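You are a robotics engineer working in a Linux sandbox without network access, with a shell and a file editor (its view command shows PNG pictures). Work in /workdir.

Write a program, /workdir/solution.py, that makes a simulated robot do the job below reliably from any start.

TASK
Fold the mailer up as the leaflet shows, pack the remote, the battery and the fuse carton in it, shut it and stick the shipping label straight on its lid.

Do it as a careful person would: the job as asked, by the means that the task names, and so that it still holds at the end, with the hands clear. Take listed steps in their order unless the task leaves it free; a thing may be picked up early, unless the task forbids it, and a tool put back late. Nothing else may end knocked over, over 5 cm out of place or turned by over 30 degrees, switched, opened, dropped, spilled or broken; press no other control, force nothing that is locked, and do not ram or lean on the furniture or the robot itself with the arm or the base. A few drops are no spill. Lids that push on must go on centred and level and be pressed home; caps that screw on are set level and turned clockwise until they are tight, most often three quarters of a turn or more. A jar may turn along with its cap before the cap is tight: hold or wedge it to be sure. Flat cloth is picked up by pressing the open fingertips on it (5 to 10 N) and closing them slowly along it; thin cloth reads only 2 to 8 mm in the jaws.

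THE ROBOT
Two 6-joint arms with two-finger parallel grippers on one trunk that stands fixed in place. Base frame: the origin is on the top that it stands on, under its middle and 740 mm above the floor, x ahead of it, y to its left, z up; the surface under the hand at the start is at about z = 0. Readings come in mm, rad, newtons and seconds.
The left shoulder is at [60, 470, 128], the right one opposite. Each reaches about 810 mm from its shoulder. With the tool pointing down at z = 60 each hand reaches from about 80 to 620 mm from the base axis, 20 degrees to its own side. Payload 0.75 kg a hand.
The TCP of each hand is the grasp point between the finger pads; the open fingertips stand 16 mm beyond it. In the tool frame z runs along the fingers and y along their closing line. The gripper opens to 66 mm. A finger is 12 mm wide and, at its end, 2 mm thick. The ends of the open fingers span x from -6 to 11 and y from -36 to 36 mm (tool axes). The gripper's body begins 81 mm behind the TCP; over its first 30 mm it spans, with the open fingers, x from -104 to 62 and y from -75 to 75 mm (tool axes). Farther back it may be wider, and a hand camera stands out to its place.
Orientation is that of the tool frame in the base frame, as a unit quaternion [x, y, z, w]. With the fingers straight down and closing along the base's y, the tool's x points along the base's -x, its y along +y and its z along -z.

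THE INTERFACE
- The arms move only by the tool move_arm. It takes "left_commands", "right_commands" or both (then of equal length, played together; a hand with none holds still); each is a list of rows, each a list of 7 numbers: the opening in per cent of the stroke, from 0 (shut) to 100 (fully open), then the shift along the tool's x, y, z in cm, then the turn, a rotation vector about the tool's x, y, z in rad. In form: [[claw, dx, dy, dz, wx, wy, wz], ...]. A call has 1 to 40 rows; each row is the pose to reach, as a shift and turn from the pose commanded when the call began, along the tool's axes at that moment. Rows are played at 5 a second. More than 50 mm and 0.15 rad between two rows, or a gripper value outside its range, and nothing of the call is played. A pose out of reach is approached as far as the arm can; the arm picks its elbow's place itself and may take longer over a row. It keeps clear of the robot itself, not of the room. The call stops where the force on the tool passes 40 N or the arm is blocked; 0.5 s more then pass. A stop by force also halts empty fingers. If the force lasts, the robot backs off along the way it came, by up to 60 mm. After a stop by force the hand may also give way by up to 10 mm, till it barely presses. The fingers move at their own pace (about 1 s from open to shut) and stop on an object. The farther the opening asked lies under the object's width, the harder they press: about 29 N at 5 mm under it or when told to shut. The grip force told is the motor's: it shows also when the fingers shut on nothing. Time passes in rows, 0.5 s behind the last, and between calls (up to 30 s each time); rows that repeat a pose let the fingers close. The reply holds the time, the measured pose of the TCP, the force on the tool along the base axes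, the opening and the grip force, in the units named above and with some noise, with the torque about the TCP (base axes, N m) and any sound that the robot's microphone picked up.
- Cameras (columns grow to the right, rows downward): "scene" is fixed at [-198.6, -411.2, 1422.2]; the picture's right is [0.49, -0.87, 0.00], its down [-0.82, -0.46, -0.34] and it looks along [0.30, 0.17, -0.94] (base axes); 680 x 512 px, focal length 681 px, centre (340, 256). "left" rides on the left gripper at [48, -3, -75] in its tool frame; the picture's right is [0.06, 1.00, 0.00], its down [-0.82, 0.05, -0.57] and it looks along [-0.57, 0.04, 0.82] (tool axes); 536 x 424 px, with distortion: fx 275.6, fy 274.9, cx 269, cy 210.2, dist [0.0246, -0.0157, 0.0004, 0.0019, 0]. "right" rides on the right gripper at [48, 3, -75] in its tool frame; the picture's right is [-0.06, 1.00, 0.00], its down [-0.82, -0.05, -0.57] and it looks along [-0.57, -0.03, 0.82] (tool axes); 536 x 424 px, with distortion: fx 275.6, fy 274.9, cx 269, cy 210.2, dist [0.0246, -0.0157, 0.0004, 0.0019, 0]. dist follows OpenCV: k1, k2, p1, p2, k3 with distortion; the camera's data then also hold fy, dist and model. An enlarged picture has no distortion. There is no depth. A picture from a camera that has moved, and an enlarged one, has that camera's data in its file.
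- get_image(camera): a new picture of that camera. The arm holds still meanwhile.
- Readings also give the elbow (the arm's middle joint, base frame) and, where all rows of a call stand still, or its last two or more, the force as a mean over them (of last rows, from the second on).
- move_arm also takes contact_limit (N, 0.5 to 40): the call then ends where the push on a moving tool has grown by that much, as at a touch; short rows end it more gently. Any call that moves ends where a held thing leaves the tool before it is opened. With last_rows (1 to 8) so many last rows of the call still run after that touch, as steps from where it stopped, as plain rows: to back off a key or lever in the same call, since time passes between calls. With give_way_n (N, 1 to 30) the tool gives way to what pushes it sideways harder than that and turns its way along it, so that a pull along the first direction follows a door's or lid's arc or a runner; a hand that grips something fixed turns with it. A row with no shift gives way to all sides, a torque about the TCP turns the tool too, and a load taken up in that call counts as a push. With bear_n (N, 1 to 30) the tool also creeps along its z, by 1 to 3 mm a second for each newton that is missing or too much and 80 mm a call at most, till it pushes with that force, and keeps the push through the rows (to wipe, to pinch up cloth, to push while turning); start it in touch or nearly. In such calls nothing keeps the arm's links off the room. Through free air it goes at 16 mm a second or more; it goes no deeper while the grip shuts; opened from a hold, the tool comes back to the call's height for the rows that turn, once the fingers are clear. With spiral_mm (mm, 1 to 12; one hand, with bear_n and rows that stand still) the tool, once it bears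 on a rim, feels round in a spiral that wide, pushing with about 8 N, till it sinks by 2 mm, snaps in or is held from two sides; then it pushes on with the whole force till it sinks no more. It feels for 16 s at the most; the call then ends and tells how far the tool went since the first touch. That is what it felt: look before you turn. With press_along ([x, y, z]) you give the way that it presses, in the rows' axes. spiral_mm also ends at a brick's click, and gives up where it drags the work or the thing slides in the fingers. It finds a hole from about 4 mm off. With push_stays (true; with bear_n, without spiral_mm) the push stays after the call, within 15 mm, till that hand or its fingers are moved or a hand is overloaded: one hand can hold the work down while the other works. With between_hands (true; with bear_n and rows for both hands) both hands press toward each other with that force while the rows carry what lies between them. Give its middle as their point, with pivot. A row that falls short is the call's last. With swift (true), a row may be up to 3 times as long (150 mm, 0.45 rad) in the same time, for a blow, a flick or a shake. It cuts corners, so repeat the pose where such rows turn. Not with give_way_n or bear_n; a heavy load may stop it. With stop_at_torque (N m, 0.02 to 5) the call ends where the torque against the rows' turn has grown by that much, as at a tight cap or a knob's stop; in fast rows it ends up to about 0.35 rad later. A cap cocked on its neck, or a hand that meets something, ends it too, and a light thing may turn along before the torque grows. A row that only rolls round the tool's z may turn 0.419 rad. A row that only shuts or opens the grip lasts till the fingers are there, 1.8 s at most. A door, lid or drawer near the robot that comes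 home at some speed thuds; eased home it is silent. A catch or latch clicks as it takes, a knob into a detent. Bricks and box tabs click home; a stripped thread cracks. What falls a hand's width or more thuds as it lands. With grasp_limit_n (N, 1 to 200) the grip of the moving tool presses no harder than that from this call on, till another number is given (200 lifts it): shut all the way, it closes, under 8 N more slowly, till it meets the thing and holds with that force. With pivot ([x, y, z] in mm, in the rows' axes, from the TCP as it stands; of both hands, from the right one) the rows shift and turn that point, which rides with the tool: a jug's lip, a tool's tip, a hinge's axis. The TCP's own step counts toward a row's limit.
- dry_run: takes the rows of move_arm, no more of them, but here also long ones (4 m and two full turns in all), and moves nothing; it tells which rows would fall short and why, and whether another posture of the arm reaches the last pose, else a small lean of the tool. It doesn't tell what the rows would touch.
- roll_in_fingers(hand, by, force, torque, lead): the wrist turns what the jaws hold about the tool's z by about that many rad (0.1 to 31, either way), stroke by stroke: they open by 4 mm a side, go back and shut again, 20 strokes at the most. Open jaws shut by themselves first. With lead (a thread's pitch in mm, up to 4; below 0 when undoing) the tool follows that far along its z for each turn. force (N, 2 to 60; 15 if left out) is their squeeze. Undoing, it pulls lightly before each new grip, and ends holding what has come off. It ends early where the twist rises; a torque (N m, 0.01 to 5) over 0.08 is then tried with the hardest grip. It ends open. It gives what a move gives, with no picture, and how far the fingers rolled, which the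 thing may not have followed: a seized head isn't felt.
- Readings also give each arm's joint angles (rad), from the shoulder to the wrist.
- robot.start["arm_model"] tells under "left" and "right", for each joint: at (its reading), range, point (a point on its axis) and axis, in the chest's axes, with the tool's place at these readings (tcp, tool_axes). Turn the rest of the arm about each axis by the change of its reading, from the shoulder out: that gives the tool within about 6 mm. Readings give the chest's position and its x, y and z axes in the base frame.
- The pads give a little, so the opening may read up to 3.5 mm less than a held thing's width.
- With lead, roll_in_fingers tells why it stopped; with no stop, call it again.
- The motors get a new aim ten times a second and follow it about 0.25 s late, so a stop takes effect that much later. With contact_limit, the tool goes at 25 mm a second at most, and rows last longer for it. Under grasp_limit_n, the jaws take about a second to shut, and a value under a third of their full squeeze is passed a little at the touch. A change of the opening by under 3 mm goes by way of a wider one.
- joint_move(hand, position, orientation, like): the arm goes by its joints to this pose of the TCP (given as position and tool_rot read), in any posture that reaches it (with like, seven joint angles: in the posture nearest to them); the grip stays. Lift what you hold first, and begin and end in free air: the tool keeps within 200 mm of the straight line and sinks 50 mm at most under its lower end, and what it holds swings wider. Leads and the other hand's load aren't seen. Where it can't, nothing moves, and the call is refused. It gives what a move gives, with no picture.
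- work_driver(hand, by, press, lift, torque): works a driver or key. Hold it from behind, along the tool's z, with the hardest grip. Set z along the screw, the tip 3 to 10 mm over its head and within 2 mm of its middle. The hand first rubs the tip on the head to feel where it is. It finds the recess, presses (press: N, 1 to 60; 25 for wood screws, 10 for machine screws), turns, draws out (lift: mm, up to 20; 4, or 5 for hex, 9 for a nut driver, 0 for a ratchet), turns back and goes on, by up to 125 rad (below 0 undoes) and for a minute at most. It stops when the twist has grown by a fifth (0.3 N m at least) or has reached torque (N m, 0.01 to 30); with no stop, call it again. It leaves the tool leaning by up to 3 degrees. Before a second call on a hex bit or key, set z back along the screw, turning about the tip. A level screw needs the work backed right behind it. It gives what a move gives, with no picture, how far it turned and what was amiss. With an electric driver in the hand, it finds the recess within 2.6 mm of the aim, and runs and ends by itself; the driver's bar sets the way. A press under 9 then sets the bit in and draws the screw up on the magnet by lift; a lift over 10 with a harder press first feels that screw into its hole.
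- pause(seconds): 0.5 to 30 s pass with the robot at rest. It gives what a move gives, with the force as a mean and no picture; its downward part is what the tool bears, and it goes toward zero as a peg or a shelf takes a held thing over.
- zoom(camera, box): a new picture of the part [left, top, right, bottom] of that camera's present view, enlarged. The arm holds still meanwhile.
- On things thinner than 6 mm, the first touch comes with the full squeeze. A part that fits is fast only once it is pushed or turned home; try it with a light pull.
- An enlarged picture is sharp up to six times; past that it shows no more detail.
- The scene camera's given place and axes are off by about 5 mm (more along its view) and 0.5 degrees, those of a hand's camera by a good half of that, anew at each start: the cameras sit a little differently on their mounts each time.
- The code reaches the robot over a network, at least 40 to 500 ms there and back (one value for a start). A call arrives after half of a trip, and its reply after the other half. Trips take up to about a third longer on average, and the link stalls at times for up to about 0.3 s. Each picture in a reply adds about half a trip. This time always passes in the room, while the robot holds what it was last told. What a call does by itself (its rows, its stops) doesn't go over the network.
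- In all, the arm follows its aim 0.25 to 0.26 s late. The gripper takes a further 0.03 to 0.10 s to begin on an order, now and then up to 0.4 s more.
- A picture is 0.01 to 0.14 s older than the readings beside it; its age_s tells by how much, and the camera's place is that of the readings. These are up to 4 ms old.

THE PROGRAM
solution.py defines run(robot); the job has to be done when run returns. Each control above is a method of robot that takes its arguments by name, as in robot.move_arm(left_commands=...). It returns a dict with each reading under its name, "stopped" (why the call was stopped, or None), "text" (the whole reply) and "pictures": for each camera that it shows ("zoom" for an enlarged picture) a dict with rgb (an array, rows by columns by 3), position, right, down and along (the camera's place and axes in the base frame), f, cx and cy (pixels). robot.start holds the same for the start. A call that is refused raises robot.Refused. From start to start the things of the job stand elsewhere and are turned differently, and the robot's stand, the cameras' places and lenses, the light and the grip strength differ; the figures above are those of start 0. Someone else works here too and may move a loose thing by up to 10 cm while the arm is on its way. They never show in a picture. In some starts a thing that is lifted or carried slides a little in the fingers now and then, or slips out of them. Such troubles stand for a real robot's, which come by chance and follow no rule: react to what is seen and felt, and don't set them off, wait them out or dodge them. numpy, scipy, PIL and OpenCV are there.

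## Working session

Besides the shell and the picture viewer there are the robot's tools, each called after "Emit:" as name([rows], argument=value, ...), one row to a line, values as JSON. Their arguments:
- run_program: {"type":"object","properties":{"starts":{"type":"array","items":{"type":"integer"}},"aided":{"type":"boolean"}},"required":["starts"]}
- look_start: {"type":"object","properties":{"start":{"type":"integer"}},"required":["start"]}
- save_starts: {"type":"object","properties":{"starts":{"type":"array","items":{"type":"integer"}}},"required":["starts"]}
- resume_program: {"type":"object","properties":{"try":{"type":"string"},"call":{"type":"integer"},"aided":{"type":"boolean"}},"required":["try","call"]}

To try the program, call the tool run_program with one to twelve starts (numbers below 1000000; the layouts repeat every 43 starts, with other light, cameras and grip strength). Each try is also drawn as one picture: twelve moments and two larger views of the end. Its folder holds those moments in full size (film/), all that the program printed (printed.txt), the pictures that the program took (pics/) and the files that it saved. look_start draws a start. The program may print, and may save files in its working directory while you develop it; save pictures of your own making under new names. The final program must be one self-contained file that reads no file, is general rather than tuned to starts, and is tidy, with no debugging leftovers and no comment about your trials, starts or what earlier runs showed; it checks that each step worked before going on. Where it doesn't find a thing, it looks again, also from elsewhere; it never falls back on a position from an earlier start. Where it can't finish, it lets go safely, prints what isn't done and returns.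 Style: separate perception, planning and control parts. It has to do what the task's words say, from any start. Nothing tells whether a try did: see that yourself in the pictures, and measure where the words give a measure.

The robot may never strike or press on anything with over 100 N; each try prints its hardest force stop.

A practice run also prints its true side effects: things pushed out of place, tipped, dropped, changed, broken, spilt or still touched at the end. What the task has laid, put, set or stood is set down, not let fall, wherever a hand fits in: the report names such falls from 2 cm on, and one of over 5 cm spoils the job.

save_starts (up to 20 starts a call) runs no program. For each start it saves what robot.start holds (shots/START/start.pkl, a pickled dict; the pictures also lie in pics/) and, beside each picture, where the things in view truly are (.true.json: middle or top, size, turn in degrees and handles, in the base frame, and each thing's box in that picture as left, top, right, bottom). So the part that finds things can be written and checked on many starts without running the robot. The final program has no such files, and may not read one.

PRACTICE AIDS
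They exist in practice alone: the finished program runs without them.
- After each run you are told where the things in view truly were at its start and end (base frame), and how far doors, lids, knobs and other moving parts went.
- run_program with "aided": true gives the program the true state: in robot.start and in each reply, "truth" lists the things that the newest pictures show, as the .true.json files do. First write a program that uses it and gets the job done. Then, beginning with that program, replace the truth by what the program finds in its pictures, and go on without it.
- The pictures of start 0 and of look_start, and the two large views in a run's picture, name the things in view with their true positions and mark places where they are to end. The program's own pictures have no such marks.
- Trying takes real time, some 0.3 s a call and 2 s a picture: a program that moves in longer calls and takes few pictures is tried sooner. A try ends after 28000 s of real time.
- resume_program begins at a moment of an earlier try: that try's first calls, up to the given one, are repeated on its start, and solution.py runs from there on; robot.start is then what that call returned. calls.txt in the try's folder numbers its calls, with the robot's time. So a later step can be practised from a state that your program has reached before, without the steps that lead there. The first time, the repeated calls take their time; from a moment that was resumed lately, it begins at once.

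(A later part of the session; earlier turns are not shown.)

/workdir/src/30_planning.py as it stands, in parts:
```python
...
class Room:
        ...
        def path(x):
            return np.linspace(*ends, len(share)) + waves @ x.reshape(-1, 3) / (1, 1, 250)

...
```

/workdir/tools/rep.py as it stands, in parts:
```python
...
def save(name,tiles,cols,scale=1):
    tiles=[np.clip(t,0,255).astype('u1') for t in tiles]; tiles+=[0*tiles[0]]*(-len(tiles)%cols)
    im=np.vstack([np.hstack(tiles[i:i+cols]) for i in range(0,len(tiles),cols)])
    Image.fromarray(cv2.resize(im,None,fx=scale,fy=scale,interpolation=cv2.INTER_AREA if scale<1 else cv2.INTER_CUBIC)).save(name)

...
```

Emit:
run_program(starts=[457,460,464,465,466,468,458,461,472,430,435,437])

```text
start 457: the program ran to its end; ended at 907 s after 399 calls; force stops 0; side effects: none; picture: runs/056_start457/film.png
truly, at the start (base frame, mm): mailer middle [346.0, -110.0, 2.0], turned -60.0 degrees; remote middle [478.0, 261.0, 8.0], turned -6.0 degrees; mailer inside top [349.0, -108.0, 3.0], turned -60.0 degrees; battery middle [345.0, 211.0, 8.0], turned 16.0 degrees; fuse carton middle [271.0, 357.0, 8.0], turned 142.0 degrees; shipping label middle [255.0, -481.0, 75.0], turned -115.0 degrees; mailer front wall middle [264.0, -157.0, 2.0], turned to 0.0 degrees (shut 90.0, open 0.0); mailer left lid wing middle [453.0, 81.0, 2.0], turned to 0.0 degrees (shut 90.0, open 0.0); mailer left back ear middle [367.0, 42.0, 2.0], turned to 0.0 degrees (shut 90.0, open 0.0); mailer back wall middle [428.0, -63.0, 2.0], turned to -0.0 degrees (shut 90.0, open 0.0); mailer right front ear middle [325.0, -262.0, 2.0], turned to -0.0 degrees (shut 90.0, open 0.0); mailer left inner wall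 middle [242.0, 74.0, 2.0], turned to 0.0 degrees (shut 90.0, open 0.0); mailer right outer wall middle [412.0, -226.0, 2.0], turned to -0.0 degrees (shut 90.0, open 0.0); mailer left front ear middle [205.0, -50.0, 2.0], turned to -0.0 degrees (shut 90.0, open 0.0); mailer left outer wall middle [280.0, 7.0, 2.0], turned to -0.0 degrees (shut 90.0, open 0.0); mailer left wall top middle [261.0, 40.0, 2.0], turned to 0.0 degrees (shut 90.0, open 0.0)
truly, at the end (base frame, mm): mailer middle [281.0, 28.0, 2.0], turned -91.0 degrees; remote middle [289.0, 79.0, 11.0], turned 89.0 degrees; mailer inside top [285.0, 28.0, 3.0], turned -91.0 degrees; battery middle [282.0, -28.0, 11.0], turned -91.0 degrees; fuse carton middle [284.0, 22.0, 11.0], turned 89.0 degrees; shipping label middle [292.0, 11.0, 72.0], turned 89.0 degrees; mailer left wall top middle [283.0, 123.0, 73.0], turned to 89.7 degrees (shut 90.0, open 0.0); mailer right wall top middle [280.0, -67.0, 73.0], turned to 85.8 degrees (shut 90.0, open 0.0); mailer left outer wall middle [283.0, 126.0, 37.0], turned to 89.6 degrees (shut 90.0, open 0.0); mailer right outer wall middle [280.0, -71.0, 37.0], turned to 89.6 degrees (shut 90.0, open 0.0); mailer left lid wing middle [292.0, 113.0, 43.0], turned to 93.5 degrees (shut 90.0, open 0.0); mailer right lid wing middle [290.0, -60.0, 43.0], turned to 89.2 degrees (shut 90.0, open 0.0); mailer left back ear middle [319.0, 123.0, 38.0], turned to 89.5 degrees (shut 90.0, open 0.0); mailer right back ear middle [316.0, -68.0, 38.0], turned to 89.5 degrees (shut 90.0, open 0.0); mailer left inner wall middle [282.0, 119.0, 38.0], turned to 89.7 degrees (shut 90.0, open 0.0); mailer right inner wall middle [280.0, -64.0, 38.0], turned to 93.6 degrees (shut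 90.0, open 0.0)
truly, parts that move: mailer front wall turns from 90 (shut) to 0 (open) degrees: 0 at the start, 0 to 142.6 on the way, 88 at the end; mailer left lid wing turns from 90 (shut) to 0 (open) degrees: 0 at the start, 0 to 168.9 on the way, 93.5 at the end; mailer left back ear turns from 90 (shut) to 0 (open) degrees: 0 at the start, -1 to 141 on the way, 89.5 at the end; mailer back wall turns from 90 (shut) to 0 (open) degrees: -0 at the start, -0 to 91.1 on the way, 84.1 at the end; mailer right front ear turns from 90 (shut) to 0 (open) degrees: -0 at the start, -16.8 to 146.7 on the way, 89.5 at the end; mailer left inner wall turns from 90 (shut) to 0 (open) degrees: 0 at the start, 0 to 101.3 on the way, 89.7 at the end; mailer right outer wall turns from 90 (shut) to 0 (open) degrees: -0 at the start, -1 to 90.4 on the way, 89.6 at the end; mailer left front ear turns from 90 (shut) to 0 (open) degrees: -0 at the start, -16.8 to 147.2 on the way, 89.5 at the end

start 460: the program ran to its end; ended at 877 s after 366 calls; force stops 0; side effects: none; picture: runs/056_start460/film.png
truly, at the start (base frame, mm): mailer middle [254.0, -117.0, 2.0], turned -112.0 degrees; remote middle [356.0, 299.0, 8.0], turned 137.0 degrees; mailer inside top [258.0, -119.0, 3.0], turned -112.0 degrees; battery middle [94.0, 117.0, 8.0], turned -14.0 degrees; fuse carton middle [424.0, 150.0, 8.0], turned 16.0 degrees; shipping label middle [367.0, -395.0, 75.0], turned -103.0 degrees; mailer left inner wall middle [331.0, 79.0, 2.0], turned to 0.0 degrees (shut 90.0, open 0.0); mailer back wall middle [342.0, -152.0, 2.0], turned to -0.0 degrees (shut 90.0, open 0.0); mailer lid middle [428.0, -186.0, 2.0], turned to -0.0 degrees (shut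 90.0, open 0.0); mailer left wall top middle [317.0, 44.0, 2.0], turned to 0.0 degrees (shut 90.0, open 0.0); mailer left outer wall middle [303.0, 8.0, 2.0], turned to -0.0 degrees (shut 90.0, open 0.0); mailer right lid wing middle [387.0, -292.0, 2.0], turned to 0.0 degrees (shut 90.0, open 0.0); mailer right back ear middle [296.0, -264.0, 2.0], turned to 0.0 degrees (shut 90.0, open 0.0); mailer left lid wing middle [470.0, -80.0, 2.0], turned to 0.0 degrees (shut 90.0, open 0.0); mailer left back ear middle [385.0, -38.0, 2.0], turned to 0.0 degrees (shut 90.0, open 0.0); mailer tuck flap middle [511.0, -219.0, 2.0], turned to -0.0 degrees (shut 90.0, open 0.0)
truly, at the end (base frame, mm): mailer middle [315.0, 52.0, 2.0], turned -86.0 degrees; remote middle [319.0, 102.0, 11.0], turned 94.0 degrees; mailer inside top [319.0, 53.0, 3.0], turned -86.0 degrees; battery middle [322.0, -6.0, 11.0], turned 94.0 degrees; fuse carton middle [317.0, 45.0, 11.0], turned 93.0 degrees; shipping label middle [327.0, 35.0, 72.0], turned -87.0 degrees; mailer left wall top middle [309.0, 148.0, 73.0], turned to 89.7 degrees (shut 90.0, open 0.0); mailer right wall top middle [321.0, -43.0, 73.0], turned to 84.8 degrees (shut 90.0, open 0.0); mailer left outer wall middle [309.0, 151.0, 37.0], turned to 89.6 degrees (shut 90.0, open 0.0); mailer left lid wing middle [320.0, 140.0, 43.0], turned to 90.6 degrees (shut 90.0, open 0.0); mailer left back ear middle [345.0, 150.0, 38.0], turned to 89.5 degrees (shut 90.0, open 0.0); mailer right outer wall middle [322.0, -46.0, 37.0], turned to 89.6 degrees (shut 90.0, open 0.0); mailer right lid wing middle [331.0, -33.0, 43.0], turned to 90.9 degrees (shut 90.0, open 0.0); mailer right back ear middle [358.0, -40.0, 38.0], turned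 to 89.5 degrees (shut 90.0, open 0.0); mailer left inner wall middle [310.0, 144.0, 38.0], turned to 89.7 degrees (shut 90.0, open 0.0); mailer right inner wall middle [321.0, -39.0, 38.0], turned to 94.6 degrees (shut 90.0, open 0.0)
truly, parts that move: mailer left inner wall turns from 90 (shut) to 0 (open) degrees: 0 at the start, -0.1 to 100.4 on the way, 89.7 at the end; mailer back wall turns from 90 (shut) to 0 (open) degrees: -0 at the start, -0 to 91.1 on the way, 84.1 at the end; mailer lid turns from 90 (shut) to 0 (open) degrees: -0 at the start, -20.6 to 98.2 on the way, 98.2 at the end; mailer left wall top turns from 90 (shut) to 0 (open) degrees: 0 at the start, 0 to 98.8 on the way, 89.7 at the end; mailer left outer wall turns from 90 (shut) to 0 (open) degrees: -0 at the start, -0 to 90.4 on the way, 89.6 at the end; mailer right lid wing turns from 90 (shut) to 0 (open) degrees: 0 at the start, 0 to 164.2 on the way, 90.9 at the end; mailer right back ear turns from 90 (shut) to 0 (open) degrees: 0 at the start, -10.1 to 137.2 on the way, 89.5 at the end; mailer left lid wing turns from 90 (shut) to 0 (open) degrees: 0 at the start, 0 to 163.3 on the way, 90.6 at the end

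start 464: the program ran to its end; ended at 875 s after 374 calls; force stops 0; side effects: none; picture: runs/056_start464/film.png
truly, at the start (base frame, mm): mailer middle [291.0, 26.0, 2.0], turned -98.0 degrees; remote middle [431.0, 317.0, 8.0], turned -80.0 degrees; mailer inside top [295.0, 25.0, 3.0], turned -98.0 degrees; battery middle [92.0, 327.0, 8.0], turned 167.0 degrees; fuse carton middle [294.0, 371.0, 8.0], turned 133.0 degrees; shipping label middle [406.0, -233.0, 75.0], turned -113.0 degrees; mailer right outer wall middle [273.0, -107.0, 2.0], turned to -0.0 degrees (shut 90.0, open 0.0); mailer back wall middle [385.0, 13.0, 2.0], turned to -0.0 degrees (shut 90.0, open 0.0); mailer front wall middle [197.0, 38.0, 2.0], turned to 0.0 degrees (shut 90.0, open 0.0); mailer right back ear middle [367.0, -107.0, 2.0], turned to 0.0 degrees (shut 90.0, open 0.0); mailer right front ear middle [182.0, -82.0, 2.0], turned to -0.0 degrees (shut 90.0, open 0.0); mailer right wall top middle [268.0, -145.0, 2.0], turned to 0.0 degrees (shut 90.0, open 0.0); mailer left outer wall middle [309.0, 159.0, 2.0], turned to -0.0 degrees (shut 90.0, open 0.0); mailer right inner wall middle [263.0, -183.0, 2.0], turned to 0.0 degrees (shut 90.0, open 0.0); mailer left back ear middle [399.0, 134.0, 2.0], turned to 0.0 degrees (shut 90.0, open 0.0); mailer left front ear middle [215.0, 159.0, 2.0], turned to -0.0 degrees (shut 90.0, open 0.0)
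truly, at the end (base frame, mm): mailer middle [325.0, 0.0, 2.0], turned -104.0 degrees; remote middle [344.0, 48.0, 11.0], turned 76.0 degrees; mailer inside top [329.0, -1.0, 3.0], turned -104.0 degrees; battery middle [310.0, -57.0, 11.0], turned 77.0 degrees; fuse carton middle [326.0, -7.0, 11.0], turned -104.0 degrees; shipping label middle [328.0, -17.0, 72.0], turned -104.0 degrees; mailer right wall top middle [302.0, -92.0, 73.0], turned to 82.4 degrees (shut 90.0, open 0.0); mailer left wall top middle [348.0, 93.0, 72.0], turned to 94.2 degrees (shut 90.0, open 0.0); mailer right lid wing middle [313.0, -86.0, 43.0], turned to 89.2 degrees (shut 90.0, open 0.0); mailer right outer wall middle [301.0, -95.0, 37.0], turned to 89.6 degrees (shut 90.0, open 0.0); mailer right back ear middle [337.0, -100.0, 38.0], turned to 89.5 degrees (shut 90.0, open 0.0); mailer left outer wall middle [349.0, 96.0, 37.0], turned to 89.6 degrees (shut 90.0, open 0.0); mailer right inner wall middle [303.0, -88.0, 38.0], turned to 97.0 degrees (shut 90.0, open 0.0); mailer left lid wing middle [354.0, 81.0, 44.0], turned to 92.9 degrees (shut 90.0, open 0.0); mailer left back ear middle [383.0, 84.0, 38.0], turned to 89.5 degrees (shut 90.0, open 0.0); mailer left inner wall middle [347.0, 89.0, 37.0], turned to 85.2 degrees (shut 90.0, open 0.0)
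truly, parts that move: mailer right outer wall turns from 90 (shut) to 0 (open) degrees: -0 at the start, -0 to 90.4 on the way, 89.6 at the end; mailer back wall turns from 90 (shut) to 0 (open) degrees: -0 at the start, -0 to 91.1 on the way, 85.1 at the end; mailer front wall turns from 90 (shut) to 0 (open) degrees: 0 at the start, 0 to 144.5 on the way, 86.3 at the end; mailer right back ear turns from 90 (shut) to 0 (open) degrees: 0 at the start, -1 to 139.5 on the way, 89.5 at the end; mailer right front ear turns from 90 (shut) to 0 (open) degrees: -0 at the start, -22.1 to 148.5 on the way, 89.5 at the end; mailer right wall top turns from 90 (shut) to 0 (open) degrees: 0 at the start, 0 to 99.2 on the way, 82.4 at the end; mailer left outer wall turns from 90 (shut) to 0 (open) degrees: -0 at the start, -0.1 to 90.4 on the way, 89.6 at the end; mailer right inner wall turns from 90 (shut) to 0 (open) degrees: 0 at the start, 0 to 99.9 on the way, 97 at the end

start 465: the program ran to its end; ended at 948 s after 428 calls; force stops 0; side effects: none; picture: runs/056_start465/film.png
truly, at the start (base frame, mm): mailer middle [218.0, -90.0, 2.0], turned -57.0 degrees; remote middle [515.0, 176.0, 8.0], turned -162.0 degrees; mailer inside top [221.0, -88.0, 3.0], turned -57.0 degrees; battery middle [85.0, 162.0, 8.0], turned 113.0 degrees; fuse carton middle [214.0, 154.0, 8.0], turned 94.0 degrees; shipping label middle [394.0, -462.0, 75.0], turned -89.0 degrees; mailer left lid wing middle [314.0, 107.0, 2.0], turned to 0.0 degrees (shut 90.0, open 0.0); mailer lid middle [375.0, 11.0, 2.0], turned to -0.0 degrees (shut 90.0, open 0.0); mailer tuck flap middle [450.0, 59.0, 2.0], turned to -0.0 degrees (shut 90.0, open 0.0); mailer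 right inner wall middle [332.0, -268.0, 2.0], turned to 0.0 degrees (shut 90.0, open 0.0); mailer left back ear middle [230.0, 62.0, 2.0], turned to 0.0 degrees (shut 90.0, open 0.0); mailer right wall top middle [311.0, -236.0, 2.0], turned to 0.0 degrees (shut 90.0, open 0.0); mailer right outer wall middle [290.0, -203.0, 2.0], turned to -0.0 degrees (shut 90.0, open 0.0); mailer back wall middle [297.0, -39.0, 2.0], turned to -0.0 degrees (shut 90.0, open 0.0); mailer right back ear middle [362.0, -142.0, 2.0], turned to 0.0 degrees (shut 90.0, open 0.0); mailer right front ear middle [205.0, -243.0, 2.0], turned to -0.0 degrees (shut 90.0, open 0.0)
truly, at the end (base frame, mm): mailer middle [337.0, 51.0, 2.0], turned -83.0 degrees; remote middle [338.0, 104.0, 11.0], turned -83.0 degrees; mailer inside top [341.0, 51.0, 3.0], turned -83.0 degrees; battery middle [346.0, -6.0, 11.0], turned -80.0 degrees; fuse carton middle [338.0, 47.0, 11.0], turned -83.0 degrees; shipping label middle [344.0, 32.0, 72.0], turned -83.0 degrees; mailer left wall top middle [326.0, 145.0, 72.0], turned to 94.6 degrees (shut 90.0, open 0.0); mailer right wall top middle [348.0, -44.0, 72.0], turned to 93.5 degrees (shut 90.0, open 0.0); mailer left outer wall middle [325.0, 149.0, 37.0], turned to 89.6 degrees (shut 90.0, open 0.0); mailer left lid wing middle [335.0, 136.0, 44.0], turned to 93.9 degrees (shut 90.0, open 0.0); mailer right outer wall middle [348.0, -47.0, 37.0], turned to 89.6 degrees (shut 90.0, open 0.0); mailer left back ear middle [361.0, 149.0, 38.0], turned to 89.5 degrees (shut 90.0, open 0.0); mailer right lid wing middle [355.0, -35.0, 43.0], turned to 89.2 degrees (shut 90.0, open 0.0); mailer right back ear middle [383.0, -40.0, 38.0], turned to 89.5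 degrees (shut 90.0, open 0.0); mailer left inner wall middle [326.0, 142.0, 37.0], turned to 84.8 degrees (shut 90.0, open 0.0); mailer right inner wall middle [347.0, -40.0, 37.0], turned to 85.9 degrees (shut 90.0, open 0.0)
truly, parts that move: mailer left lid wing turns from 90 (shut) to 0 (open) degrees: 0 at the start, 0 to 170.6 on the way, 93.9 at the end; mailer lid turns from 90 (shut) to 0 (open) degrees: -0 at the start, -40.9 to 97.1 on the way, 97.1 at the end; mailer tuck flap turns from 90 (shut) to 0 (open) degrees: -0 at the start, -35.1 to 107.4 on the way, 81.9 at the end; mailer right inner wall turns from 90 (shut) to 0 (open) degrees: 0 at the start, 0 to 109.9 on the way, 85.9 at the end; mailer left back ear turns from 90 (shut) to 0 (open) degrees: 0 at the start, -0.9 to 141.9 on the way, 89.5 at the end; mailer right wall top turns from 90 (shut) to 0 (open) degrees: 0 at the start, -0.3 to 94.7 on the way, 93.5 at the end; mailer right outer wall turns from 90 (shut) to 0 (open) degrees: -0 at the start, -0.5 to 90.4 on the way, 89.6 at the end; mailer back wall turns from 90 (shut) to 0 (open) degrees: -0 at the start, -0 to 91.2 on the way, 85.2 at the end

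start 466: the program ran to its end; ended at 1025 s after 388 calls; force stops 0; side effects: none; picture: runs/056_start466/film.png
truly, at the start (base frame, mm): mailer middle [257.0, -66.0, 2.0], turned -74.0 degrees; remote middle [565.0, 221.0, 8.0], turned 72.0 degrees; mailer inside top [261.0, -65.0, 3.0], turned -74.0 degrees; battery middle [440.0, 219.0, 8.0], turned -35.0 degrees; fuse carton middle [388.0, 384.0, 8.0], turned 160.0 degrees; shipping label middle [319.0, -371.0, 75.0], turned -121.0 degrees; mailer back wall middle [348.0, -40.0, 2.0], turned to -0.0 degrees (shut 90.0, open 0.0); mailer right back ear middle [380.0, -157.0, 2.0], turned to 0.0 degrees (shut 90.0, open 0.0); mailer lid middle [437.0, -15.0, 2.0], turned to -0.0 degrees (shut 90.0, open 0.0); mailer right outer wall middle [294.0, -195.0, 2.0], turned to -0.0 degrees (shut 90.0, open 0.0); mailer right lid wing middle [468.0, -124.0, 2.0], turned to 0.0 degrees (shut 90.0, open 0.0); mailer right wall top middle [305.0, -233.0, 2.0], turned to 0.0 degrees (shut 90.0, open 0.0); mailer left back ear middle [313.0, 76.0, 2.0], turned to 0.0 degrees (shut 90.0, open 0.0); mailer front wall middle [166.0, -93.0, 2.0], turned to 0.0 degrees (shut 90.0, open 0.0); mailer right inner wall middle [315.0, -269.0, 2.0], turned to 0.0 degrees (shut 90.0, open 0.0); mailer right front ear middle [201.0, -209.0, 2.0], turned to -0.0 degrees (shut 90.0, open 0.0)
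truly, at the end (base frame, mm): mailer middle [331.0, 49.0, 2.0], turned -83.0 degrees; remote middle [331.0, 103.0, 11.0], turned 97.0 degrees; mailer inside top [335.0, 49.0, 3.0], turned -83.0 degrees; battery middle [342.0, -5.0, 11.0], turned 97.0 degrees; fuse carton middle [334.0, 46.0, 11.0], turned -83.0 degrees; shipping label middle [342.0, 32.0, 72.0], turned -83.0 degrees; mailer left wall top middle [319.0, 143.0, 72.0], turned to 93.9 degrees (shut 90.0, open 0.0); mailer right wall top middle [343.0, -46.0, 72.0], turned to 94.7 degrees (shut 90.0, open 0.0); mailer left outer wall middle [319.0, 147.0, 37.0], turned to 89.6 degrees (shut 90.0, open 0.0); mailer left lid wing middle [329.0, 134.0, 44.0], turned to 94.6 degrees (shut 90.0, open 0.0); mailer left back ear middle [355.0, 148.0, 38.0], turned to 89.5 degrees (shut 90.0, open 0.0); mailer right outer wall middle [344.0, -49.0, 37.0], turned to 89.6 degrees (shut 90.0, open 0.0); mailer right lid wing middle [351.0, -37.0, 43.0], turned to 89.6 degrees (shut 90.0, open 0.0); mailer left inner wall middle [320.0, 139.0, 37.0], turned to 85.5 degrees (shut 90.0, open 0.0); mailer right back ear middle [378.0, -41.0, 38.0], turned to 89.5 degrees (shut 90.0, open 0.0); mailer left front ear middle [285.0, 139.0, 38.0], turned to 89.5 degrees (shut 90.0, open 0.0)
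truly, parts that move: mailer back wall turns from 90 (shut) to 0 (open) degrees: -0 at the start, -0 to 91.1 on the way, 85.3 at the end; mailer right back ear turns from 90 (shut) to 0 (open) degrees: 0 at the start, -6.8 to 136 on the way, 89.5 at the end; mailer lid turns from 90 (shut) to 0 (open) degrees: -0 at the start, -20.7 to 97.1 on the way, 97 at the end; mailer right outer wall turns from 90 (shut) to 0 (open) degrees: -0 at the start, -0.9 to 90.4 on the way, 89.6 at the end; mailer right lid wing turns from 90 (shut) to 0 (open) degrees: 0 at the start, 0 to 159.6 on the way, 89.6 at the end; mailer right wall top turns from 90 (shut) to 0 (open) degrees: 0 at the start, -0.3 to 97.5 on the way, 94.7 at the end; mailer left back ear turns from 90 (shut) to 0 (open) degrees: 0 at the start, -1.2 to 139.8 on the way, 89.5 at the end; mailer front wall turns from 90 (shut) to 0 (open) degrees: 0 at the start, 0 to 142.6 on the way, 85.8 at the end

start 468: the program ran to its end; ended at 965 s after 404 calls; force stops 2, the hardest at 40 N; side effects: none; picture: runs/056_start468/film.png
truly, at the start (base frame, mm): mailer middle [172.0, -40.0, 2.0], turned -77.0 degrees; remote middle [481.0, 207.0, 8.0], turned -163.0 degrees; mailer inside top [176.0, -39.0, 3.0], turned -77.0 degrees; battery middle [378.0, 218.0, 8.0], turned -51.0 degrees; fuse carton middle [255.0, 400.0, 8.0], turned -160.0 degrees; shipping label middle [326.0, -414.0, 75.0], turned -86.0 degrees; mailer right lid wing middle [380.0, -109.0, 2.0], turned to 0.0 degrees (shut 90.0, open 0.0); mailer left lid wing middle [330.0, 112.0, 2.0], turned to 0.0 degrees (shut 90.0, open 0.0); mailer right back ear middle [290.0, -138.0, 2.0], turned to 0.0 degrees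 (shut 90.0, open 0.0); mailer lid middle [355.0, 2.0, 2.0], turned to -0.0 degrees (shut 90.0, open 0.0); mailer back wall middle [264.0, -19.0, 2.0], turned to -0.0 degrees (shut 90.0, open 0.0); mailer left back ear middle [236.0, 99.0, 2.0], turned to 0.0 degrees (shut 90.0, open 0.0); mailer right outer wall middle [202.0, -171.0, 2.0], turned to -0.0 degrees (shut 90.0, open 0.0); mailer tuck flap middle [442.0, 21.0, 2.0], turned to -0.0 degrees (shut 90.0, open 0.0); mailer right wall top middle [210.0, -208.0, 2.0], turned to 0.0 degrees (shut 90.0, open 0.0); mailer right inner wall middle [219.0, -246.0, 2.0], turned to 0.0 degrees (shut 90.0, open 0.0)
truly, at the end (base frame, mm): mailer middle [295.0, 46.0, 2.0], turned -86.0 degrees; remote middle [299.0, 98.0, 11.0], turned 93.0 degrees; mailer inside top [299.0, 47.0, 3.0], turned -86.0 degrees; battery middle [301.0, -9.0, 11.0], turned 95.0 degrees; fuse carton middle [296.0, 42.0, 11.0], turned 94.0 degrees; shipping label middle [307.0, 30.0, 72.0], turned 94.0 degrees; mailer left wall top middle [289.0, 141.0, 73.0], turned to 89.9 degrees (shut 90.0, open 0.0); mailer right wall top middle [302.0, -49.0, 73.0], turned to 84.4 degrees (shut 90.0, open 0.0); mailer left outer wall middle [289.0, 145.0, 37.0], turned to 89.6 degrees (shut 90.0, open 0.0); mailer left back ear middle [325.0, 144.0, 38.0], turned to 89.5 degrees (shut 90.0, open 0.0); mailer left lid wing middle [299.0, 132.0, 43.0], turned to 94.1 degrees (shut 90.0, open 0.0); mailer left inner wall middle [289.0, 137.0, 38.0], turned to 89.6 degrees (shut 90.0, open 0.0); mailer right outer wall middle [302.0, -52.0, 37.0], turned to 89.6 degrees (shut 90.0, open 0.0); mailer right lid wing middle [311.0, -40.0, 43.0], turned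 to 89.2 degrees (shut 90.0, open 0.0); mailer right back ear middle [338.0, -46.0, 38.0], turned to 89.5 degrees (shut 90.0, open 0.0); mailer left front ear middle [254.0, 139.0, 38.0], turned to 89.5 degrees (shut 90.0, open 0.0)
truly, parts that move: mailer right lid wing turns from 90 (shut) to 0 (open) degrees: 0 at the start, -0.1 to 159.5 on the way, 89.2 at the end; mailer left lid wing turns from 90 (shut) to 0 (open) degrees: 0 at the start, 0 to 170.2 on the way, 94.1 at the end; mailer right back ear turns from 90 (shut) to 0 (open) degrees: 0 at the start, -11.4 to 137.7 on the way, 89.5 at the end; mailer lid turns from 90 (shut) to 0 (open) degrees: -0 at the start, -18.8 to 98.2 on the way, 98.2 at the end; mailer back wall turns from 90 (shut) to 0 (open) degrees: -0 at the start, -0 to 91.1 on the way, 84.1 at the end; mailer left back ear turns from 90 (shut) to 0 (open) degrees: 0 at the start, -1 to 141.9 on the way, 89.5 at the end; mailer right outer wall turns from 90 (shut) to 0 (open) degrees: -0 at the start, -0.5 to 90.4 on the way, 89.6 at the end; mailer tuck flap turns from 90 (shut) to 0 (open) degrees: -0 at the start, -43.6 to 105.5 on the way, 80.7 at the end

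start 458: the program ran to its end; ended at 1175 s after 446 calls; force stops 0; side effects: none; picture: runs/056_start458/film.png
truly, at the start (base frame, mm): mailer middle [204.0, 50.0, 2.0], turned -129.0 degrees; remote middle [49.0, 252.0, 8.0], turned 146.0 degrees; mailer inside top [207.0, 48.0, 3.0], turned -129.0 degrees; battery middle [280.0, 302.0, 8.0], turned -102.0 degrees; fuse carton middle [208.0, 381.0, 8.0], turned 18.0 degrees; shipping label middle [304.0, -286.0, 75.0], turned -101.0 degrees; leaflet middle [598.0, -441.0, 133.0], turned -91.0 degrees; label feeder middle [346.0, -294.0, 38.0], turned -101.0 degrees; mailer left inner wall middle [337.0, 214.0, 2.0], turned to 0.0 degrees (shut 90.0, open 0.0); mailer right lid wing middle [279.0, -156.0, 2.0], turned to 0.0 degrees (shut 90.0, open 0.0); mailer left wall top middle [313.0, 184.0, 2.0], turned to 0.0 degrees (shut 90.0, open 0.0); mailer tuck flap middle [420.0, -124.0, 2.0], turned to -0.0 degrees (shut 90.0, open 0.0); mailer left front ear middle [208.0, 203.0, 2.0], turned to -0.0 degrees (shut 90.0, open 0.0); mailer left outer wall middle [289.0, 154.0, 2.0], turned to -0.0 degrees (shut 90.0, open 0.0)
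truly, at the end (base frame, mm): mailer middle [325.0, 50.0, 2.0], turned -83.0 degrees; remote middle [325.0, 103.0, 11.0], turned 95.0 degrees; mailer inside top [329.0, 51.0, 3.0], turned -83.0 degrees; battery middle [331.0, -8.0, 11.0], turned 98.0 degrees; fuse carton middle [326.0, 46.0, 11.0], turned -83.0 degrees; shipping label middle [333.0, 33.0, 72.0], turned -84.0 degrees; mailer right wall top middle [337.0, -44.0, 72.0], turned to 93.0 degrees (shut 90.0, open 0.0); mailer left wall top middle [313.0, 145.0, 72.0], turned to 93.7 degrees (shut 90.0, open 0.0); label feeder middle [346.0, -294.0, 38.0], turned -101.0 degrees; mailer right outer wall middle [337.0, -47.0, 37.0], turned to 89.6 degrees (shut 90.0, open 0.0); mailer right lid wing middle [344.0, -35.0, 44.0], turned to 89.2 degrees (shut 90.0, open 0.0); mailer left outer wall middle [313.0, 148.0, 37.0], turned to 89.6 degrees (shut 90.0, open 0.0); mailer left lid wing middle [323.0, 136.0, 44.0], turned to 94.6 degrees (shut 90.0, open 0.0); mailer right back ear middle [372.0, -40.0, 38.0], turned to 89.5 degrees (shut 90.0, open 0.0); mailer left back ear middle [348.0, 149.0, 38.0], turned to 89.5 degrees (shut 90.0, open 0.0); mailer right inner wall middle [336.0, -40.0, 37.0], turned to 86.4 degrees (shut 90.0, open 0.0)
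truly, parts that move: mailer left inner wall turns from 90 (shut) to 0 (open) degrees: 0 at the start, 0 to 112.9 on the way, 85.7 at the end; mailer right lid wing turns from 90 (shut) to 0 (open) degrees: 0 at the start, 0 to 159.3 on the way, 89.2 at the end; mailer left wall top turns from 90 (shut) to 0 (open) degrees: 0 at the start, -0.3 to 98.9 on the way, 93.7 at the end; mailer tuck flap turns from 90 (shut) to 0 (open) degrees: -0 at the start, -16.7 to 107.3 on the way, 82.1 at the end; mailer left front ear turns from 90 (shut) to 0 (open) degrees: -0 at the start, -22.2 to 150.4 on the way, 89.5 at the end; mailer left outer wall turns from 90 (shut) to 0 (open) degrees: -0 at the start, -0.3 to 90.4 on the way, 89.6 at the end; mailer front wall turns from 90 (shut) to 0 (open) degrees: 0 at the start, 0 to 144.6 on the way, 87.1 at the end; mailer right back ear turns from 90 (shut) to 0 (open) degrees: 0 at the start, -1.1 to 136 on the way, 89.5 at the end

start 461: the program ran to its end; ended at 857 s after 391 calls; force stops 1, the hardest at 40 N; side effects: none; picture: runs/056_start461/film.png
truly, at the start (base frame, mm): mailer middle [218.0, -35.0, 2.0], turned -125.0 degrees; remote middle [207.0, 356.0, 8.0], turned -38.0 degrees; mailer inside top [221.0, -38.0, 3.0], turned -125.0 degrees; battery middle [398.0, 381.0, 8.0], turned 101.0 degrees; fuse carton middle [337.0, 260.0, 8.0], turned -36.0 degrees; shipping label middle [418.0, -390.0, 75.0], turned -102.0 degrees; mailer left back ear middle [364.0, 10.0, 2.0], turned to 0.0 degrees (shut 90.0, open 0.0); mailer left lid wing middle [437.0, -50.0, 2.0], turned to 0.0 degrees (shut 90.0, open 0.0); mailer back wall middle [295.0, -90.0, 2.0], turned to -0.0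 degrees (shut 90.0, open 0.0); mailer left outer wall middle [295.0, 74.0, 2.0], turned to -0.0 degrees (shut 90.0, open 0.0); mailer lid middle [371.0, -143.0, 2.0], turned to -0.0 degrees (shut 90.0, open 0.0); mailer left wall top middle [317.0, 106.0, 2.0], turned to 0.0 degrees (shut 90.0, open 0.0); mailer left inner wall middle [339.0, 137.0, 2.0], turned to 0.0 degrees (shut 90.0, open 0.0); mailer left front ear middle [212.0, 118.0, 2.0], turned to -0.0 degrees (shut 90.0, open 0.0); mailer tuck flap middle [444.0, -194.0, 2.0], turned to -0.0 degrees (shut 90.0, open 0.0); mailer front wall middle [141.0, 19.0, 2.0], turned to 0.0 degrees (shut 90.0, open 0.0)
truly, at the end (base frame, mm): mailer middle [325.0, 42.0, 2.0], turned -83.0 degrees; remote middle [326.0, 95.0, 11.0], turned -83.0 degrees; mailer inside top [329.0, 43.0, 3.0], turned -83.0 degrees; battery middle [333.0, -10.0, 11.0], turned 97.0 degrees; fuse carton middle [328.0, 37.0, 11.0], turned 96.0 degrees; shipping label middle [334.0, 28.0, 72.0], turned -83.0 degrees; mailer right wall top middle [336.0, -52.0, 72.0], turned to 94.7 degrees (shut 90.0, open 0.0); mailer left wall top middle [314.0, 137.0, 72.0], turned to 93.3 degrees (shut 90.0, open 0.0); mailer right outer wall middle [337.0, -55.0, 37.0], turned to 89.6 degrees (shut 90.0, open 0.0); mailer right lid wing middle [344.0, -43.0, 43.0], turned to 89.8 degrees (shut 90.0, open 0.0); mailer left outer wall middle [313.0, 140.0, 37.0], turned to 89.6 degrees (shut 90.0, open 0.0); mailer right back ear middle [372.0, -48.0, 38.0], turned to 89.5 degrees (shut 90.0, open 0.0); mailer left lid wing middle [323.0, 128.0, 44.0], turned to 94.5 degrees (shut 90.0, open 0.0); mailer left back ear middle [349.0, 141.0, 38.0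], turned to 89.5 degrees (shut 90.0, open 0.0); mailer right inner wall middle [336.0, -48.0, 37.0], turned to 84.7 degrees (shut 90.0, open 0.0); mailer left inner wall middle [314.0, 133.0, 37.0], turned to 86.1 degrees (shut 90.0, open 0.0)
truly, parts that move: mailer left back ear turns from 90 (shut) to 0 (open) degrees: 0 at the start, -0.9 to 140.4 on the way, 89.5 at the end; mailer left lid wing turns from 90 (shut) to 0 (open) degrees: 0 at the start, 0 to 171.5 on the way, 94.5 at the end; mailer back wall turns from 90 (shut) to 0 (open) degrees: -0 at the start, -0 to 91.1 on the way, 85.1 at the end; mailer left outer wall turns from 90 (shut) to 0 (open) degrees: -0 at the start, -0 to 90.4 on the way, 89.6 at the end; mailer lid turns from 90 (shut) to 0 (open) degrees: -0 at the start, -19.5 to 97.2 on the way, 97.2 at the end; mailer left wall top turns from 90 (shut) to 0 (open) degrees: 0 at the start, -0.1 to 94.3 on the way, 93.3 at the end; mailer left inner wall turns from 90 (shut) to 0 (open) degrees: 0 at the start, -0.2 to 106.5 on the way, 86.1 at the end; mailer left front ear turns from 90 (shut) to 0 (open) degrees: -0 at the start, -21 to 144.8 on the way, 89.5 at the end

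start 472: the program ran to its end; ended at 835 s after 381 calls; force stops 0; side effects: none; picture: runs/056_start472/film.png
truly, at the start (base frame, mm): mailer middle [243.0, -22.0, 2.0], turned -78.0 degrees; remote middle [428.0, 319.0, 8.0], turned -122.0 degrees; mailer inside top [247.0, -21.0, 3.0], turned -78.0 degrees; battery middle [482.0, 191.0, 8.0], turned 88.0 degrees; fuse carton middle [234.0, 376.0, 8.0], turned 37.0 degrees; shipping label middle [257.0, -399.0, 75.0], turned -95.0 degrees; mailer back wall middle [336.0, -2.0, 2.0], turned to -0.0 degrees (shut 90.0, open 0.0); mailer right back ear middle [360.0, -121.0, 2.0], turned to 0.0 degrees (shut 90.0, open 0.0); mailer right outer wall middle [272.0, -153.0, 2.0], turned to -0.0 degrees (shut 90.0, open 0.0); mailer front wall middle [151.0, -42.0, 2.0], turned to 0.0 degrees (shut 90.0, open 0.0); mailer lid middle [426.0, 18.0, 2.0], turned to -0.0 degrees (shut 90.0, open 0.0); mailer left back ear middle [308.0, 116.0, 2.0], turned to 0.0 degrees (shut 90.0, open 0.0); mailer right wall top middle [280.0, -191.0, 2.0], turned to 0.0 degrees (shut 90.0, open 0.0); mailer left lid wing middle [402.0, 129.0, 2.0], turned to 0.0 degrees (shut 90.0, open 0.0); mailer left outer wall middle [215.0, 109.0, 2.0], turned to -0.0 degrees (shut 90.0, open 0.0); mailer right front ear middle [178.0, -161.0, 2.0], turned to -0.0 degrees (shut 90.0, open 0.0)
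truly, at the end (base frame, mm): mailer middle [289.0, 26.0, 2.0], turned -91.0 degrees; remote middle [296.0, 79.0, 11.0], turned 89.0 degrees; mailer inside top [293.0, 26.0, 3.0], turned -91.0 degrees; battery middle [289.0, -28.0, 11.0], turned 90.0 degrees; fuse carton middle [289.0, 23.0, 11.0], turned -91.0 degrees; shipping label middle [295.0, 13.0, 72.0], turned 89.0 degrees; mailer left wall top middle [290.0, 121.0, 72.0], turned to 93.8 degrees (shut 90.0, open 0.0); mailer right wall top middle [288.0, -69.0, 72.0], turned to 94.7 degrees (shut 90.0, open 0.0); mailer left outer wall middle [290.0, 124.0, 37.0], turned to 89.6 degrees (shut 90.0, open 0.0); mailer left lid wing middle [298.0, 112.0, 44.0], turned to 92.2 degrees (shut 90.0, open 0.0); mailer right outer wall middle [288.0, -73.0, 37.0], turned to 89.6 degrees (shut 90.0, open 0.0); mailer right lid wing middle [297.0, -61.0, 43.0], turned to 89.3 degrees (shut 90.0, open 0.0); mailer left back ear middle [325.0, 121.0, 38.0], turned to 89.5 degrees (shut 90.0, open 0.0); mailer right back ear middle [323.0, -70.0, 38.0], turned to 89.5 degrees (shut 90.0, open 0.0); mailer left inner wall middle [290.0, 117.0, 37.0], turned to 85.6 degrees (shut 90.0, open 0.0); mailer right inner wall middle [288.0, -65.0, 37.0], turned to 84.7 degrees (shut 90.0, open 0.0)
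truly, parts that move: mailer back wall turns from 90 (shut) to 0 (open) degrees: -0 at the start, -0 to 91.1 on the way, 85.1 at the end; mailer right back ear turns from 90 (shut) to 0 (open) degrees: 0 at the start, -10.6 to 137.6 on the way, 89.5 at the end; mailer right outer wall turns from 90 (shut) to 0 (open) degrees: -0 at the start, -1 to 90.4 on the way, 89.6 at the end; mailer front wall turns from 90 (shut) to 0 (open) degrees: 0 at the start, 0 to 142 on the way, 88.4 at the end; mailer lid turns from 90 (shut) to 0 (open) degrees: -0 at the start, -19.1 to 97.2 on the way, 97.2 at the end; mailer left back ear turns from 90 (shut) to 0 (open) degrees: 0 at the start, -1.1 to 140.1 on the way, 89.5 at the end; mailer right wall top turns from 90 (shut) to 0 (open) degrees: 0 at the start, -0.3 to 99 on the way, 94.7 at the end; mailer left lid wing turns from 90 (shut) to 0 (open) degrees: 0 at the start, 0 to 168.1 on the way, 92.2 at the end

start 430: the program ran to its end; ended at 917 s after 394 calls; force stops 0; side effects: none; picture: runs/056_start430/film.png
truly, at the start (base frame, mm): mailer middle [290.0, -92.0, 2.0], turned 45.0 degrees; remote middle [264.0, 201.0, 8.0], turned -106.0 degrees; mailer inside top [287.0, -89.0, 3.0], turned 45.0 degrees; battery middle [27.0, 209.0, 8.0], turned 26.0 degrees; fuse carton middle [316.0, 294.0, 8.0], turned 125.0 degrees; mailer front wall middle [357.0, -158.0, 2.0], turned to 0.0 degrees (shut 90.0, open 0.0); mailer left front ear middle [271.0, -243.0, 2.0], turned to -0.0 degrees (shut 90.0, open 0.0); mailer left outer wall middle [196.0, -187.0, 2.0], turned to -0.0 degrees (shut 90.0, open 0.0); mailer right front ear middle [442.0, -71.0, 2.0], turned to -0.0 degrees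 (shut 90.0, open 0.0); mailer back wall middle [223.0, -25.0, 2.0], turned to -0.0 degrees (shut 90.0, open 0.0); mailer right lid wing middle [236.0, 121.0, 2.0], turned to 0.0 degrees (shut 90.0, open 0.0); mailer right outer wall middle [384.0, 4.0, 2.0], turned to -0.0 degrees (shut 90.0, open 0.0); mailer left wall top middle [169.0, -215.0, 2.0], turned to 0.0 degrees (shut 90.0, open 0.0); mailer right back ear middle [309.0, 60.0, 2.0], turned to 0.0 degrees (shut 90.0, open 0.0); mailer left back ear middle [138.0, -113.0, 2.0], turned to 0.0 degrees (shut 90.0, open 0.0); mailer right wall top middle [411.0, 32.0, 2.0], turned to 0.0 degrees (shut 90.0, open 0.0)
truly, at the end (base frame, mm): mailer middle [290.0, 30.0, 2.0], turned -92.0 degrees; remote middle [299.0, 77.0, 11.0], turned -92.0 degrees; mailer inside top [294.0, 30.0, 3.0], turned -92.0 degrees; battery middle [291.0, -30.0, 11.0], turned -92.0 degrees; fuse carton middle [294.0, 18.0, 11.0], turned 86.0 degrees; shipping label middle [300.0, 12.0, 72.0], turned 89.0 degrees; mailer left wall top middle [293.0, 125.0, 73.0], turned to 89.7 degrees (shut 90.0, open 0.0); mailer right wall top middle [286.0, -65.0, 73.0], turned to 87.6 degrees (shut 90.0, open 0.0); mailer left outer wall middle [293.0, 128.0, 37.0], turned to 89.6 degrees (shut 90.0, open 0.0); mailer left back ear middle [329.0, 123.0, 38.0], turned to 89.5 degrees (shut 90.0, open 0.0); mailer left lid wing middle [303.0, 114.0, 44.0], turned to 95.6 degrees (shut 90.0, open 0.0); mailer left inner wall middle [293.0, 121.0, 38.0], turned to 89.7 degrees (shut 90.0, open 0.0); mailer right outer wall middle [286.0, -69.0, 37.0], turned to 89.6 degrees (shut 90.0, open 0.0); mailer right lid wing middle [296.0, -58.0, 43.0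], turned to 89.2 degrees (shut 90.0, open 0.0); mailer right back ear middle [322.0, -67.0, 38.0], turned to 89.5 degrees (shut 90.0, open 0.0); mailer right inner wall middle [286.0, -62.0, 38.0], turned to 91.8 degrees (shut 90.0, open 0.0)
truly, parts that move: mailer front wall turns from 90 (shut) to 0 (open) degrees: 0 at the start, 0 to 144.4 on the way, 88.8 at the end; mailer left front ear turns from 90 (shut) to 0 (open) degrees: -0 at the start, -21.7 to 148.4 on the way, 89.5 at the end; mailer left outer wall turns from 90 (shut) to 0 (open) degrees: -0 at the start, -0 to 90.4 on the way, 89.6 at the end; mailer right front ear turns from 90 (shut) to 0 (open) degrees: -0 at the start, -21.7 to 145.8 on the way, 89.5 at the end; mailer back wall turns from 90 (shut) to 0 (open) degrees: -0 at the start, -0 to 91.1 on the way, 84.1 at the end; mailer right lid wing turns from 90 (shut) to 0 (open) degrees: 0 at the start, 0 to 162.1 on the way, 89.2 at the end; mailer right outer wall turns from 90 (shut) to 0 (open) degrees: -0 at the start, -0.2 to 90.4 on the way, 89.6 at the end; mailer left wall top turns from 90 (shut) to 0 (open) degrees: 0 at the start, 0 to 89.8 on the way, 89.7 at the end

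start 435: the program ran to its end; ended at 979 s after 446 calls; force stops 1, the hardest at 40 N; side effects: none; picture: runs/056_start435/film.png
truly, at the start (base frame, mm): mailer middle [178.0, -126.0, 2.0], turned 152.0 degrees; remote middle [367.0, -450.0, 8.0], turned 20.0 degrees; mailer inside top [176.0, -130.0, 3.0], turned 152.0 degrees; battery middle [233.0, -427.0, 8.0], turned -34.0 degrees; fuse carton middle [634.0, -272.0, 8.0], turned 61.0 degrees; shipping label middle [38.0, 272.0, 75.0], turned 166.0 degrees; mailer left lid wing middle [189.0, -345.0, 2.0], turned to 0.0 degrees (shut 90.0, open 0.0); mailer left back ear middle [241.0, -266.0, 2.0], turned to 0.0 degrees (shut 90.0, open 0.0); mailer left inner wall middle [364.0, -226.0, 2.0], turned to 0.0 degrees (shut 90.0, open 0.0); mailer left wall top middle [330.0, -208.0, 2.0], turned to 0.0 degrees (shut 90.0, open 0.0); mailer left outer wall middle [296.0, -190.0, 2.0], turned to -0.0 degrees (shut 90.0, open 0.0); mailer tuck flap middle [47.0, -370.0, 2.0], turned to -0.0 degrees (shut 90.0, open 0.0); mailer lid middle [89.0, -291.0, 2.0], turned to -0.0 degrees (shut 90.0, open 0.0); mailer back wall middle [133.0, -210.0, 2.0], turned to -0.0 degrees (shut 90.0, open 0.0)
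truly, at the end (base frame, mm): mailer middle [279.0, -51.0, 2.0], turned -96.0 degrees; remote middle [289.0, -3.0, 11.0], turned -96.0 degrees; mailer inside top [283.0, -51.0, 3.0], turned -96.0 degrees; battery middle [274.0, -114.0, 11.0], turned 86.0 degrees; fuse carton middle [278.0, -61.0, 11.0], turned 84.0 degrees; shipping label middle [285.0, -69.0, 72.0], turned -96.0 degrees; mailer left wall top middle [289.0, 44.0, 72.0], turned to 94.6 degrees (shut 90.0, open 0.0); mailer right wall top middle [269.0, -146.0, 73.0], turned to 82.0 degrees (shut 90.0, open 0.0); mailer left outer wall middle [289.0, 47.0, 37.0], turned to 89.6 degrees (shut 90.0, open 0.0); mailer left lid wing middle [297.0, 33.0, 44.0], turned to 94.1 degrees (shut 90.0, open 0.0); mailer left back ear middle [324.0, 40.0, 38.0], turned to 89.5 degrees (shut 90.0, open 0.0); mailer right outer wall middle [269.0, -149.0, 37.0], turned to 89.6 degrees (shut 90.0, open 0.0); mailer right lid wing middle [279.0, -139.0, 43.0], turned to 89.2 degrees (shut 90.0, open 0.0); mailer left inner wall middle [289.0, 40.0, 37.0], turned to 84.8 degrees (shut 90.0, open 0.0); mailer right back ear middle [305.0, -149.0, 38.0], turned to 89.5 degrees (shut 90.0, open 0.0); mailer right inner wall middle [270.0, -142.0, 39.0], turned to 97.4 degrees (shut 90.0, open 0.0)
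truly, parts that move: mailer left lid wing turns from 90 (shut) to 0 (open) degrees: 0 at the start, 0 to 170.8 on the way, 94.1 at the end; mailer left back ear turns from 90 (shut) to 0 (open) degrees: 0 at the start, -11.2 to 137.1 on the way, 89.5 at the end; mailer left inner wall turns from 90 (shut) to 0 (open) degrees: 0 at the start, 0 to 104.9 on the way, 84.8 at the end; mailer left wall top turns from 90 (shut) to 0 (open) degrees: 0 at the start, -0.3 to 96.9 on the way, 94.6 at the end; mailer left outer wall turns from 90 (shut) to 0 (open) degrees: -0 at the start, -0.1 to 90.4 on the way, 89.6 at the end; mailer tuck flap turns from 90 (shut) to 0 (open) degrees: -0 at the start, -19.6 to 107.8 on the way, 81.8 at the end; mailer lid turns from 90 (shut) to 0 (open) degrees: -0 at the start, -20.6 to 97.3 on the way, 97.2 at the end; mailer back wall turns from 90 (shut) to 0 (open) degrees: -0 at the start, -0 to 91.1 on the way, 85.1 at the end

start 437: the program ran to its end; ended at 963 s after 436 calls; force stops 0; side effects: none; picture: runs/056_start437/film.png
truly, at the start (base frame, mm): mailer middle [240.0, 69.0, 2.0], turned -101.0 degrees; remote middle [493.0, 274.0, 8.0], turned -126.0 degrees; mailer inside top [244.0, 68.0, 3.0], turned -101.0 degrees; battery middle [283.0, 412.0, 8.0], turned 12.0 degrees; fuse carton middle [461.0, 392.0, 8.0], turned -159.0 degrees; shipping label middle [122.0, -270.0, 75.0], turned -123.0 degrees; mailer back wall middle [333.0, 52.0, 2.0], turned to -0.0 degrees (shut 90.0, open 0.0); mailer right back ear middle [309.0, -67.0, 2.0], turned to 0.0 degrees (shut 90.0, open 0.0); mailer right outer wall middle [215.0, -63.0, 2.0], turned to -0.0 degrees (shut 90.0, open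 0.0); mailer right wall top middle [208.0, -101.0, 2.0], turned to 0.0 degrees (shut 90.0, open 0.0); mailer right lid wing middle [403.0, -77.0, 2.0], turned to 0.0 degrees (shut 90.0, open 0.0); mailer lid middle [424.0, 34.0, 2.0], turned to -0.0 degrees (shut 90.0, open 0.0); mailer right inner wall middle [201.0, -138.0, 2.0], turned to 0.0 degrees (shut 90.0, open 0.0); mailer front wall middle [147.0, 87.0, 2.0], turned to 0.0 degrees (shut 90.0, open 0.0); mailer right front ear middle [126.0, -33.0, 2.0], turned to -0.0 degrees (shut 90.0, open 0.0); mailer left back ear middle [354.0, 171.0, 2.0], turned to 0.0 degrees (shut 90.0, open 0.0)
truly, at the end (base frame, mm): mailer middle [264.0, 68.0, 2.0], turned -89.0 degrees; remote middle [271.0, 117.0, 11.0], turned -90.0 degrees; mailer inside top [268.0, 68.0, 3.0], turned -89.0 degrees; battery middle [268.0, 9.0, 11.0], turned -89.0 degrees; fuse carton middle [269.0, 61.0, 11.0], turned -90.0 degrees; shipping label middle [276.0, 49.0, 72.0], turned 90.0 degrees; mailer right wall top middle [265.0, -27.0, 73.0], turned to 82.1 degrees (shut 90.0, open 0.0); mailer left wall top middle [263.0, 163.0, 73.0], turned to 81.5 degrees (shut 90.0, open 0.0); mailer right lid wing middle [276.0, -19.0, 43.0], turned to 89.2 degrees (shut 90.0, open 0.0); mailer right outer wall middle [266.0, -30.0, 37.0], turned to 89.6 degrees (shut 90.0, open 0.0); mailer right back ear middle [302.0, -27.0, 38.0], turned to 89.7 degrees (shut 90.0, open 0.0); mailer right inner wall middle [265.0, -23.0, 39.0], turned to 97.3 degrees (shut 90.0, open 0.0); mailer left outer wall middle [263.0, 167.0, 37.0], turned to 89.6 degrees (shut 90.0, open 0.0); mailer left back ear middle [300.0, 164.0, 38.0], turned to 89.5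 degrees (shut 90.0, open 0.0); mailer left lid wing middle [274.0, 153.0, 43.0], turned to 95.3 degrees (shut 90.0, open 0.0); mailer left inner wall middle [263.0, 160.0, 39.0], turned to 97.9 degrees (shut 90.0, open 0.0)
truly, parts that move: mailer back wall turns from 90 (shut) to 0 (open) degrees: -0 at the start, -0 to 91.1 on the way, 83.5 at the end; mailer right back ear turns from 90 (shut) to 0 (open) degrees: 0 at the start, -9.3 to 141.4 on the way, 89.7 at the end; mailer right outer wall turns from 90 (shut) to 0 (open) degrees: -0 at the start, -0.6 to 90.4 on the way, 89.6 at the end; mailer right wall top turns from 90 (shut) to 0 (open) degrees: 0 at the start, -0.4 to 98.2 on the way, 82.1 at the end; mailer right lid wing turns from 90 (shut) to 0 (open) degrees: 0 at the start, 0 to 161 on the way, 89.2 at the end; mailer lid turns from 90 (shut) to 0 (open) degrees: -0 at the start, -20 to 98.9 on the way, 98.9 at the end; mailer right inner wall turns from 90 (shut) to 0 (open) degrees: 0 at the start, -0.2 to 113.2 on the way, 97.3 at the end; mailer front wall turns from 90 (shut) to 0 (open) degrees: 0 at the start, 0 to 143.2 on the way, 90.2 at the end
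```

```bash
cd /workdir; cp solution.py /workdir/final056.py; rm -rf /tmp/src056; cp -r src /tmp/src056; wc -c runs/056*/printed.txt; ls runs/056_start468 runs/056_start468/film; for s in 468 461 435; do grep -n -i 'stop' runs/056_start$s/calls.txt | cut -c1-220; done; head -5 runs/056_start468/calls.txt | cut -c1-200
```

```text
0 runs/056_start430/printed.txt
0 runs/056_start435/printed.txt
0 runs/056_start437/printed.txt
0 runs/056_start457/printed.txt
0 runs/056_start458/printed.txt
0 runs/056_start460/printed.txt
0 runs/056_start461/printed.txt
0 runs/056_start464/printed.txt
0 runs/056_start465/printed.txt
0 runs/056_start466/printed.txt
0 runs/056_start468/printed.txt
0 runs/056_start472/printed.txt
0 total
runs/056_start468:
calls.txt
film
film.png
pics
printed.txt
solution.py

runs/056_start468/film:
00_0s.png
01_41s.png
02_66s.png
03_101s.png
04_160s.png
05_232s.png
06_304s.png
07_431s.png
08_596s.png
09_775s.png
10_862s.png
11_965s.png
1 1.0 s joint_move
2 1.9 s joint_move
3 4.2 s move_arm
4 4.5 s get_image
5 4.8 s get_image
```

```bash
cd /workdir && cat > tools/ends.py <<'E'
import sys,glob,os,numpy as np
from PIL import Image,ImageDraw
tiles=[]
for d in sorted(glob.glob(f'/workdir/runs/{sys.argv[1]}_*')):
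    for c in ('left','right'):
        f=sorted(glob.glob(f'{d}/pics/*_{c}.png'),key=lambda f:int(os.path.basename(f).split('_')[0]))[-1]
        im=Image.open(f).convert('RGB').crop((178,105,358,275)).resize((270,255),Image.BICUBIC); ImageDraw.Draw(im).text((3,3),d[-3:]+c[0]); tiles.append(np.array(im))
tiles+=[0*tiles[0]]*(-len(tiles)%6)
Image.fromarray(np.vstack([np.hstack(tiles[i:i+6]) for i in range(0,len(tiles),6)])).save('/tmp/a.png')
E
python3 tools/ends.py 056; ls runs/056_start468/pics | wc -l
```

```text
170
```

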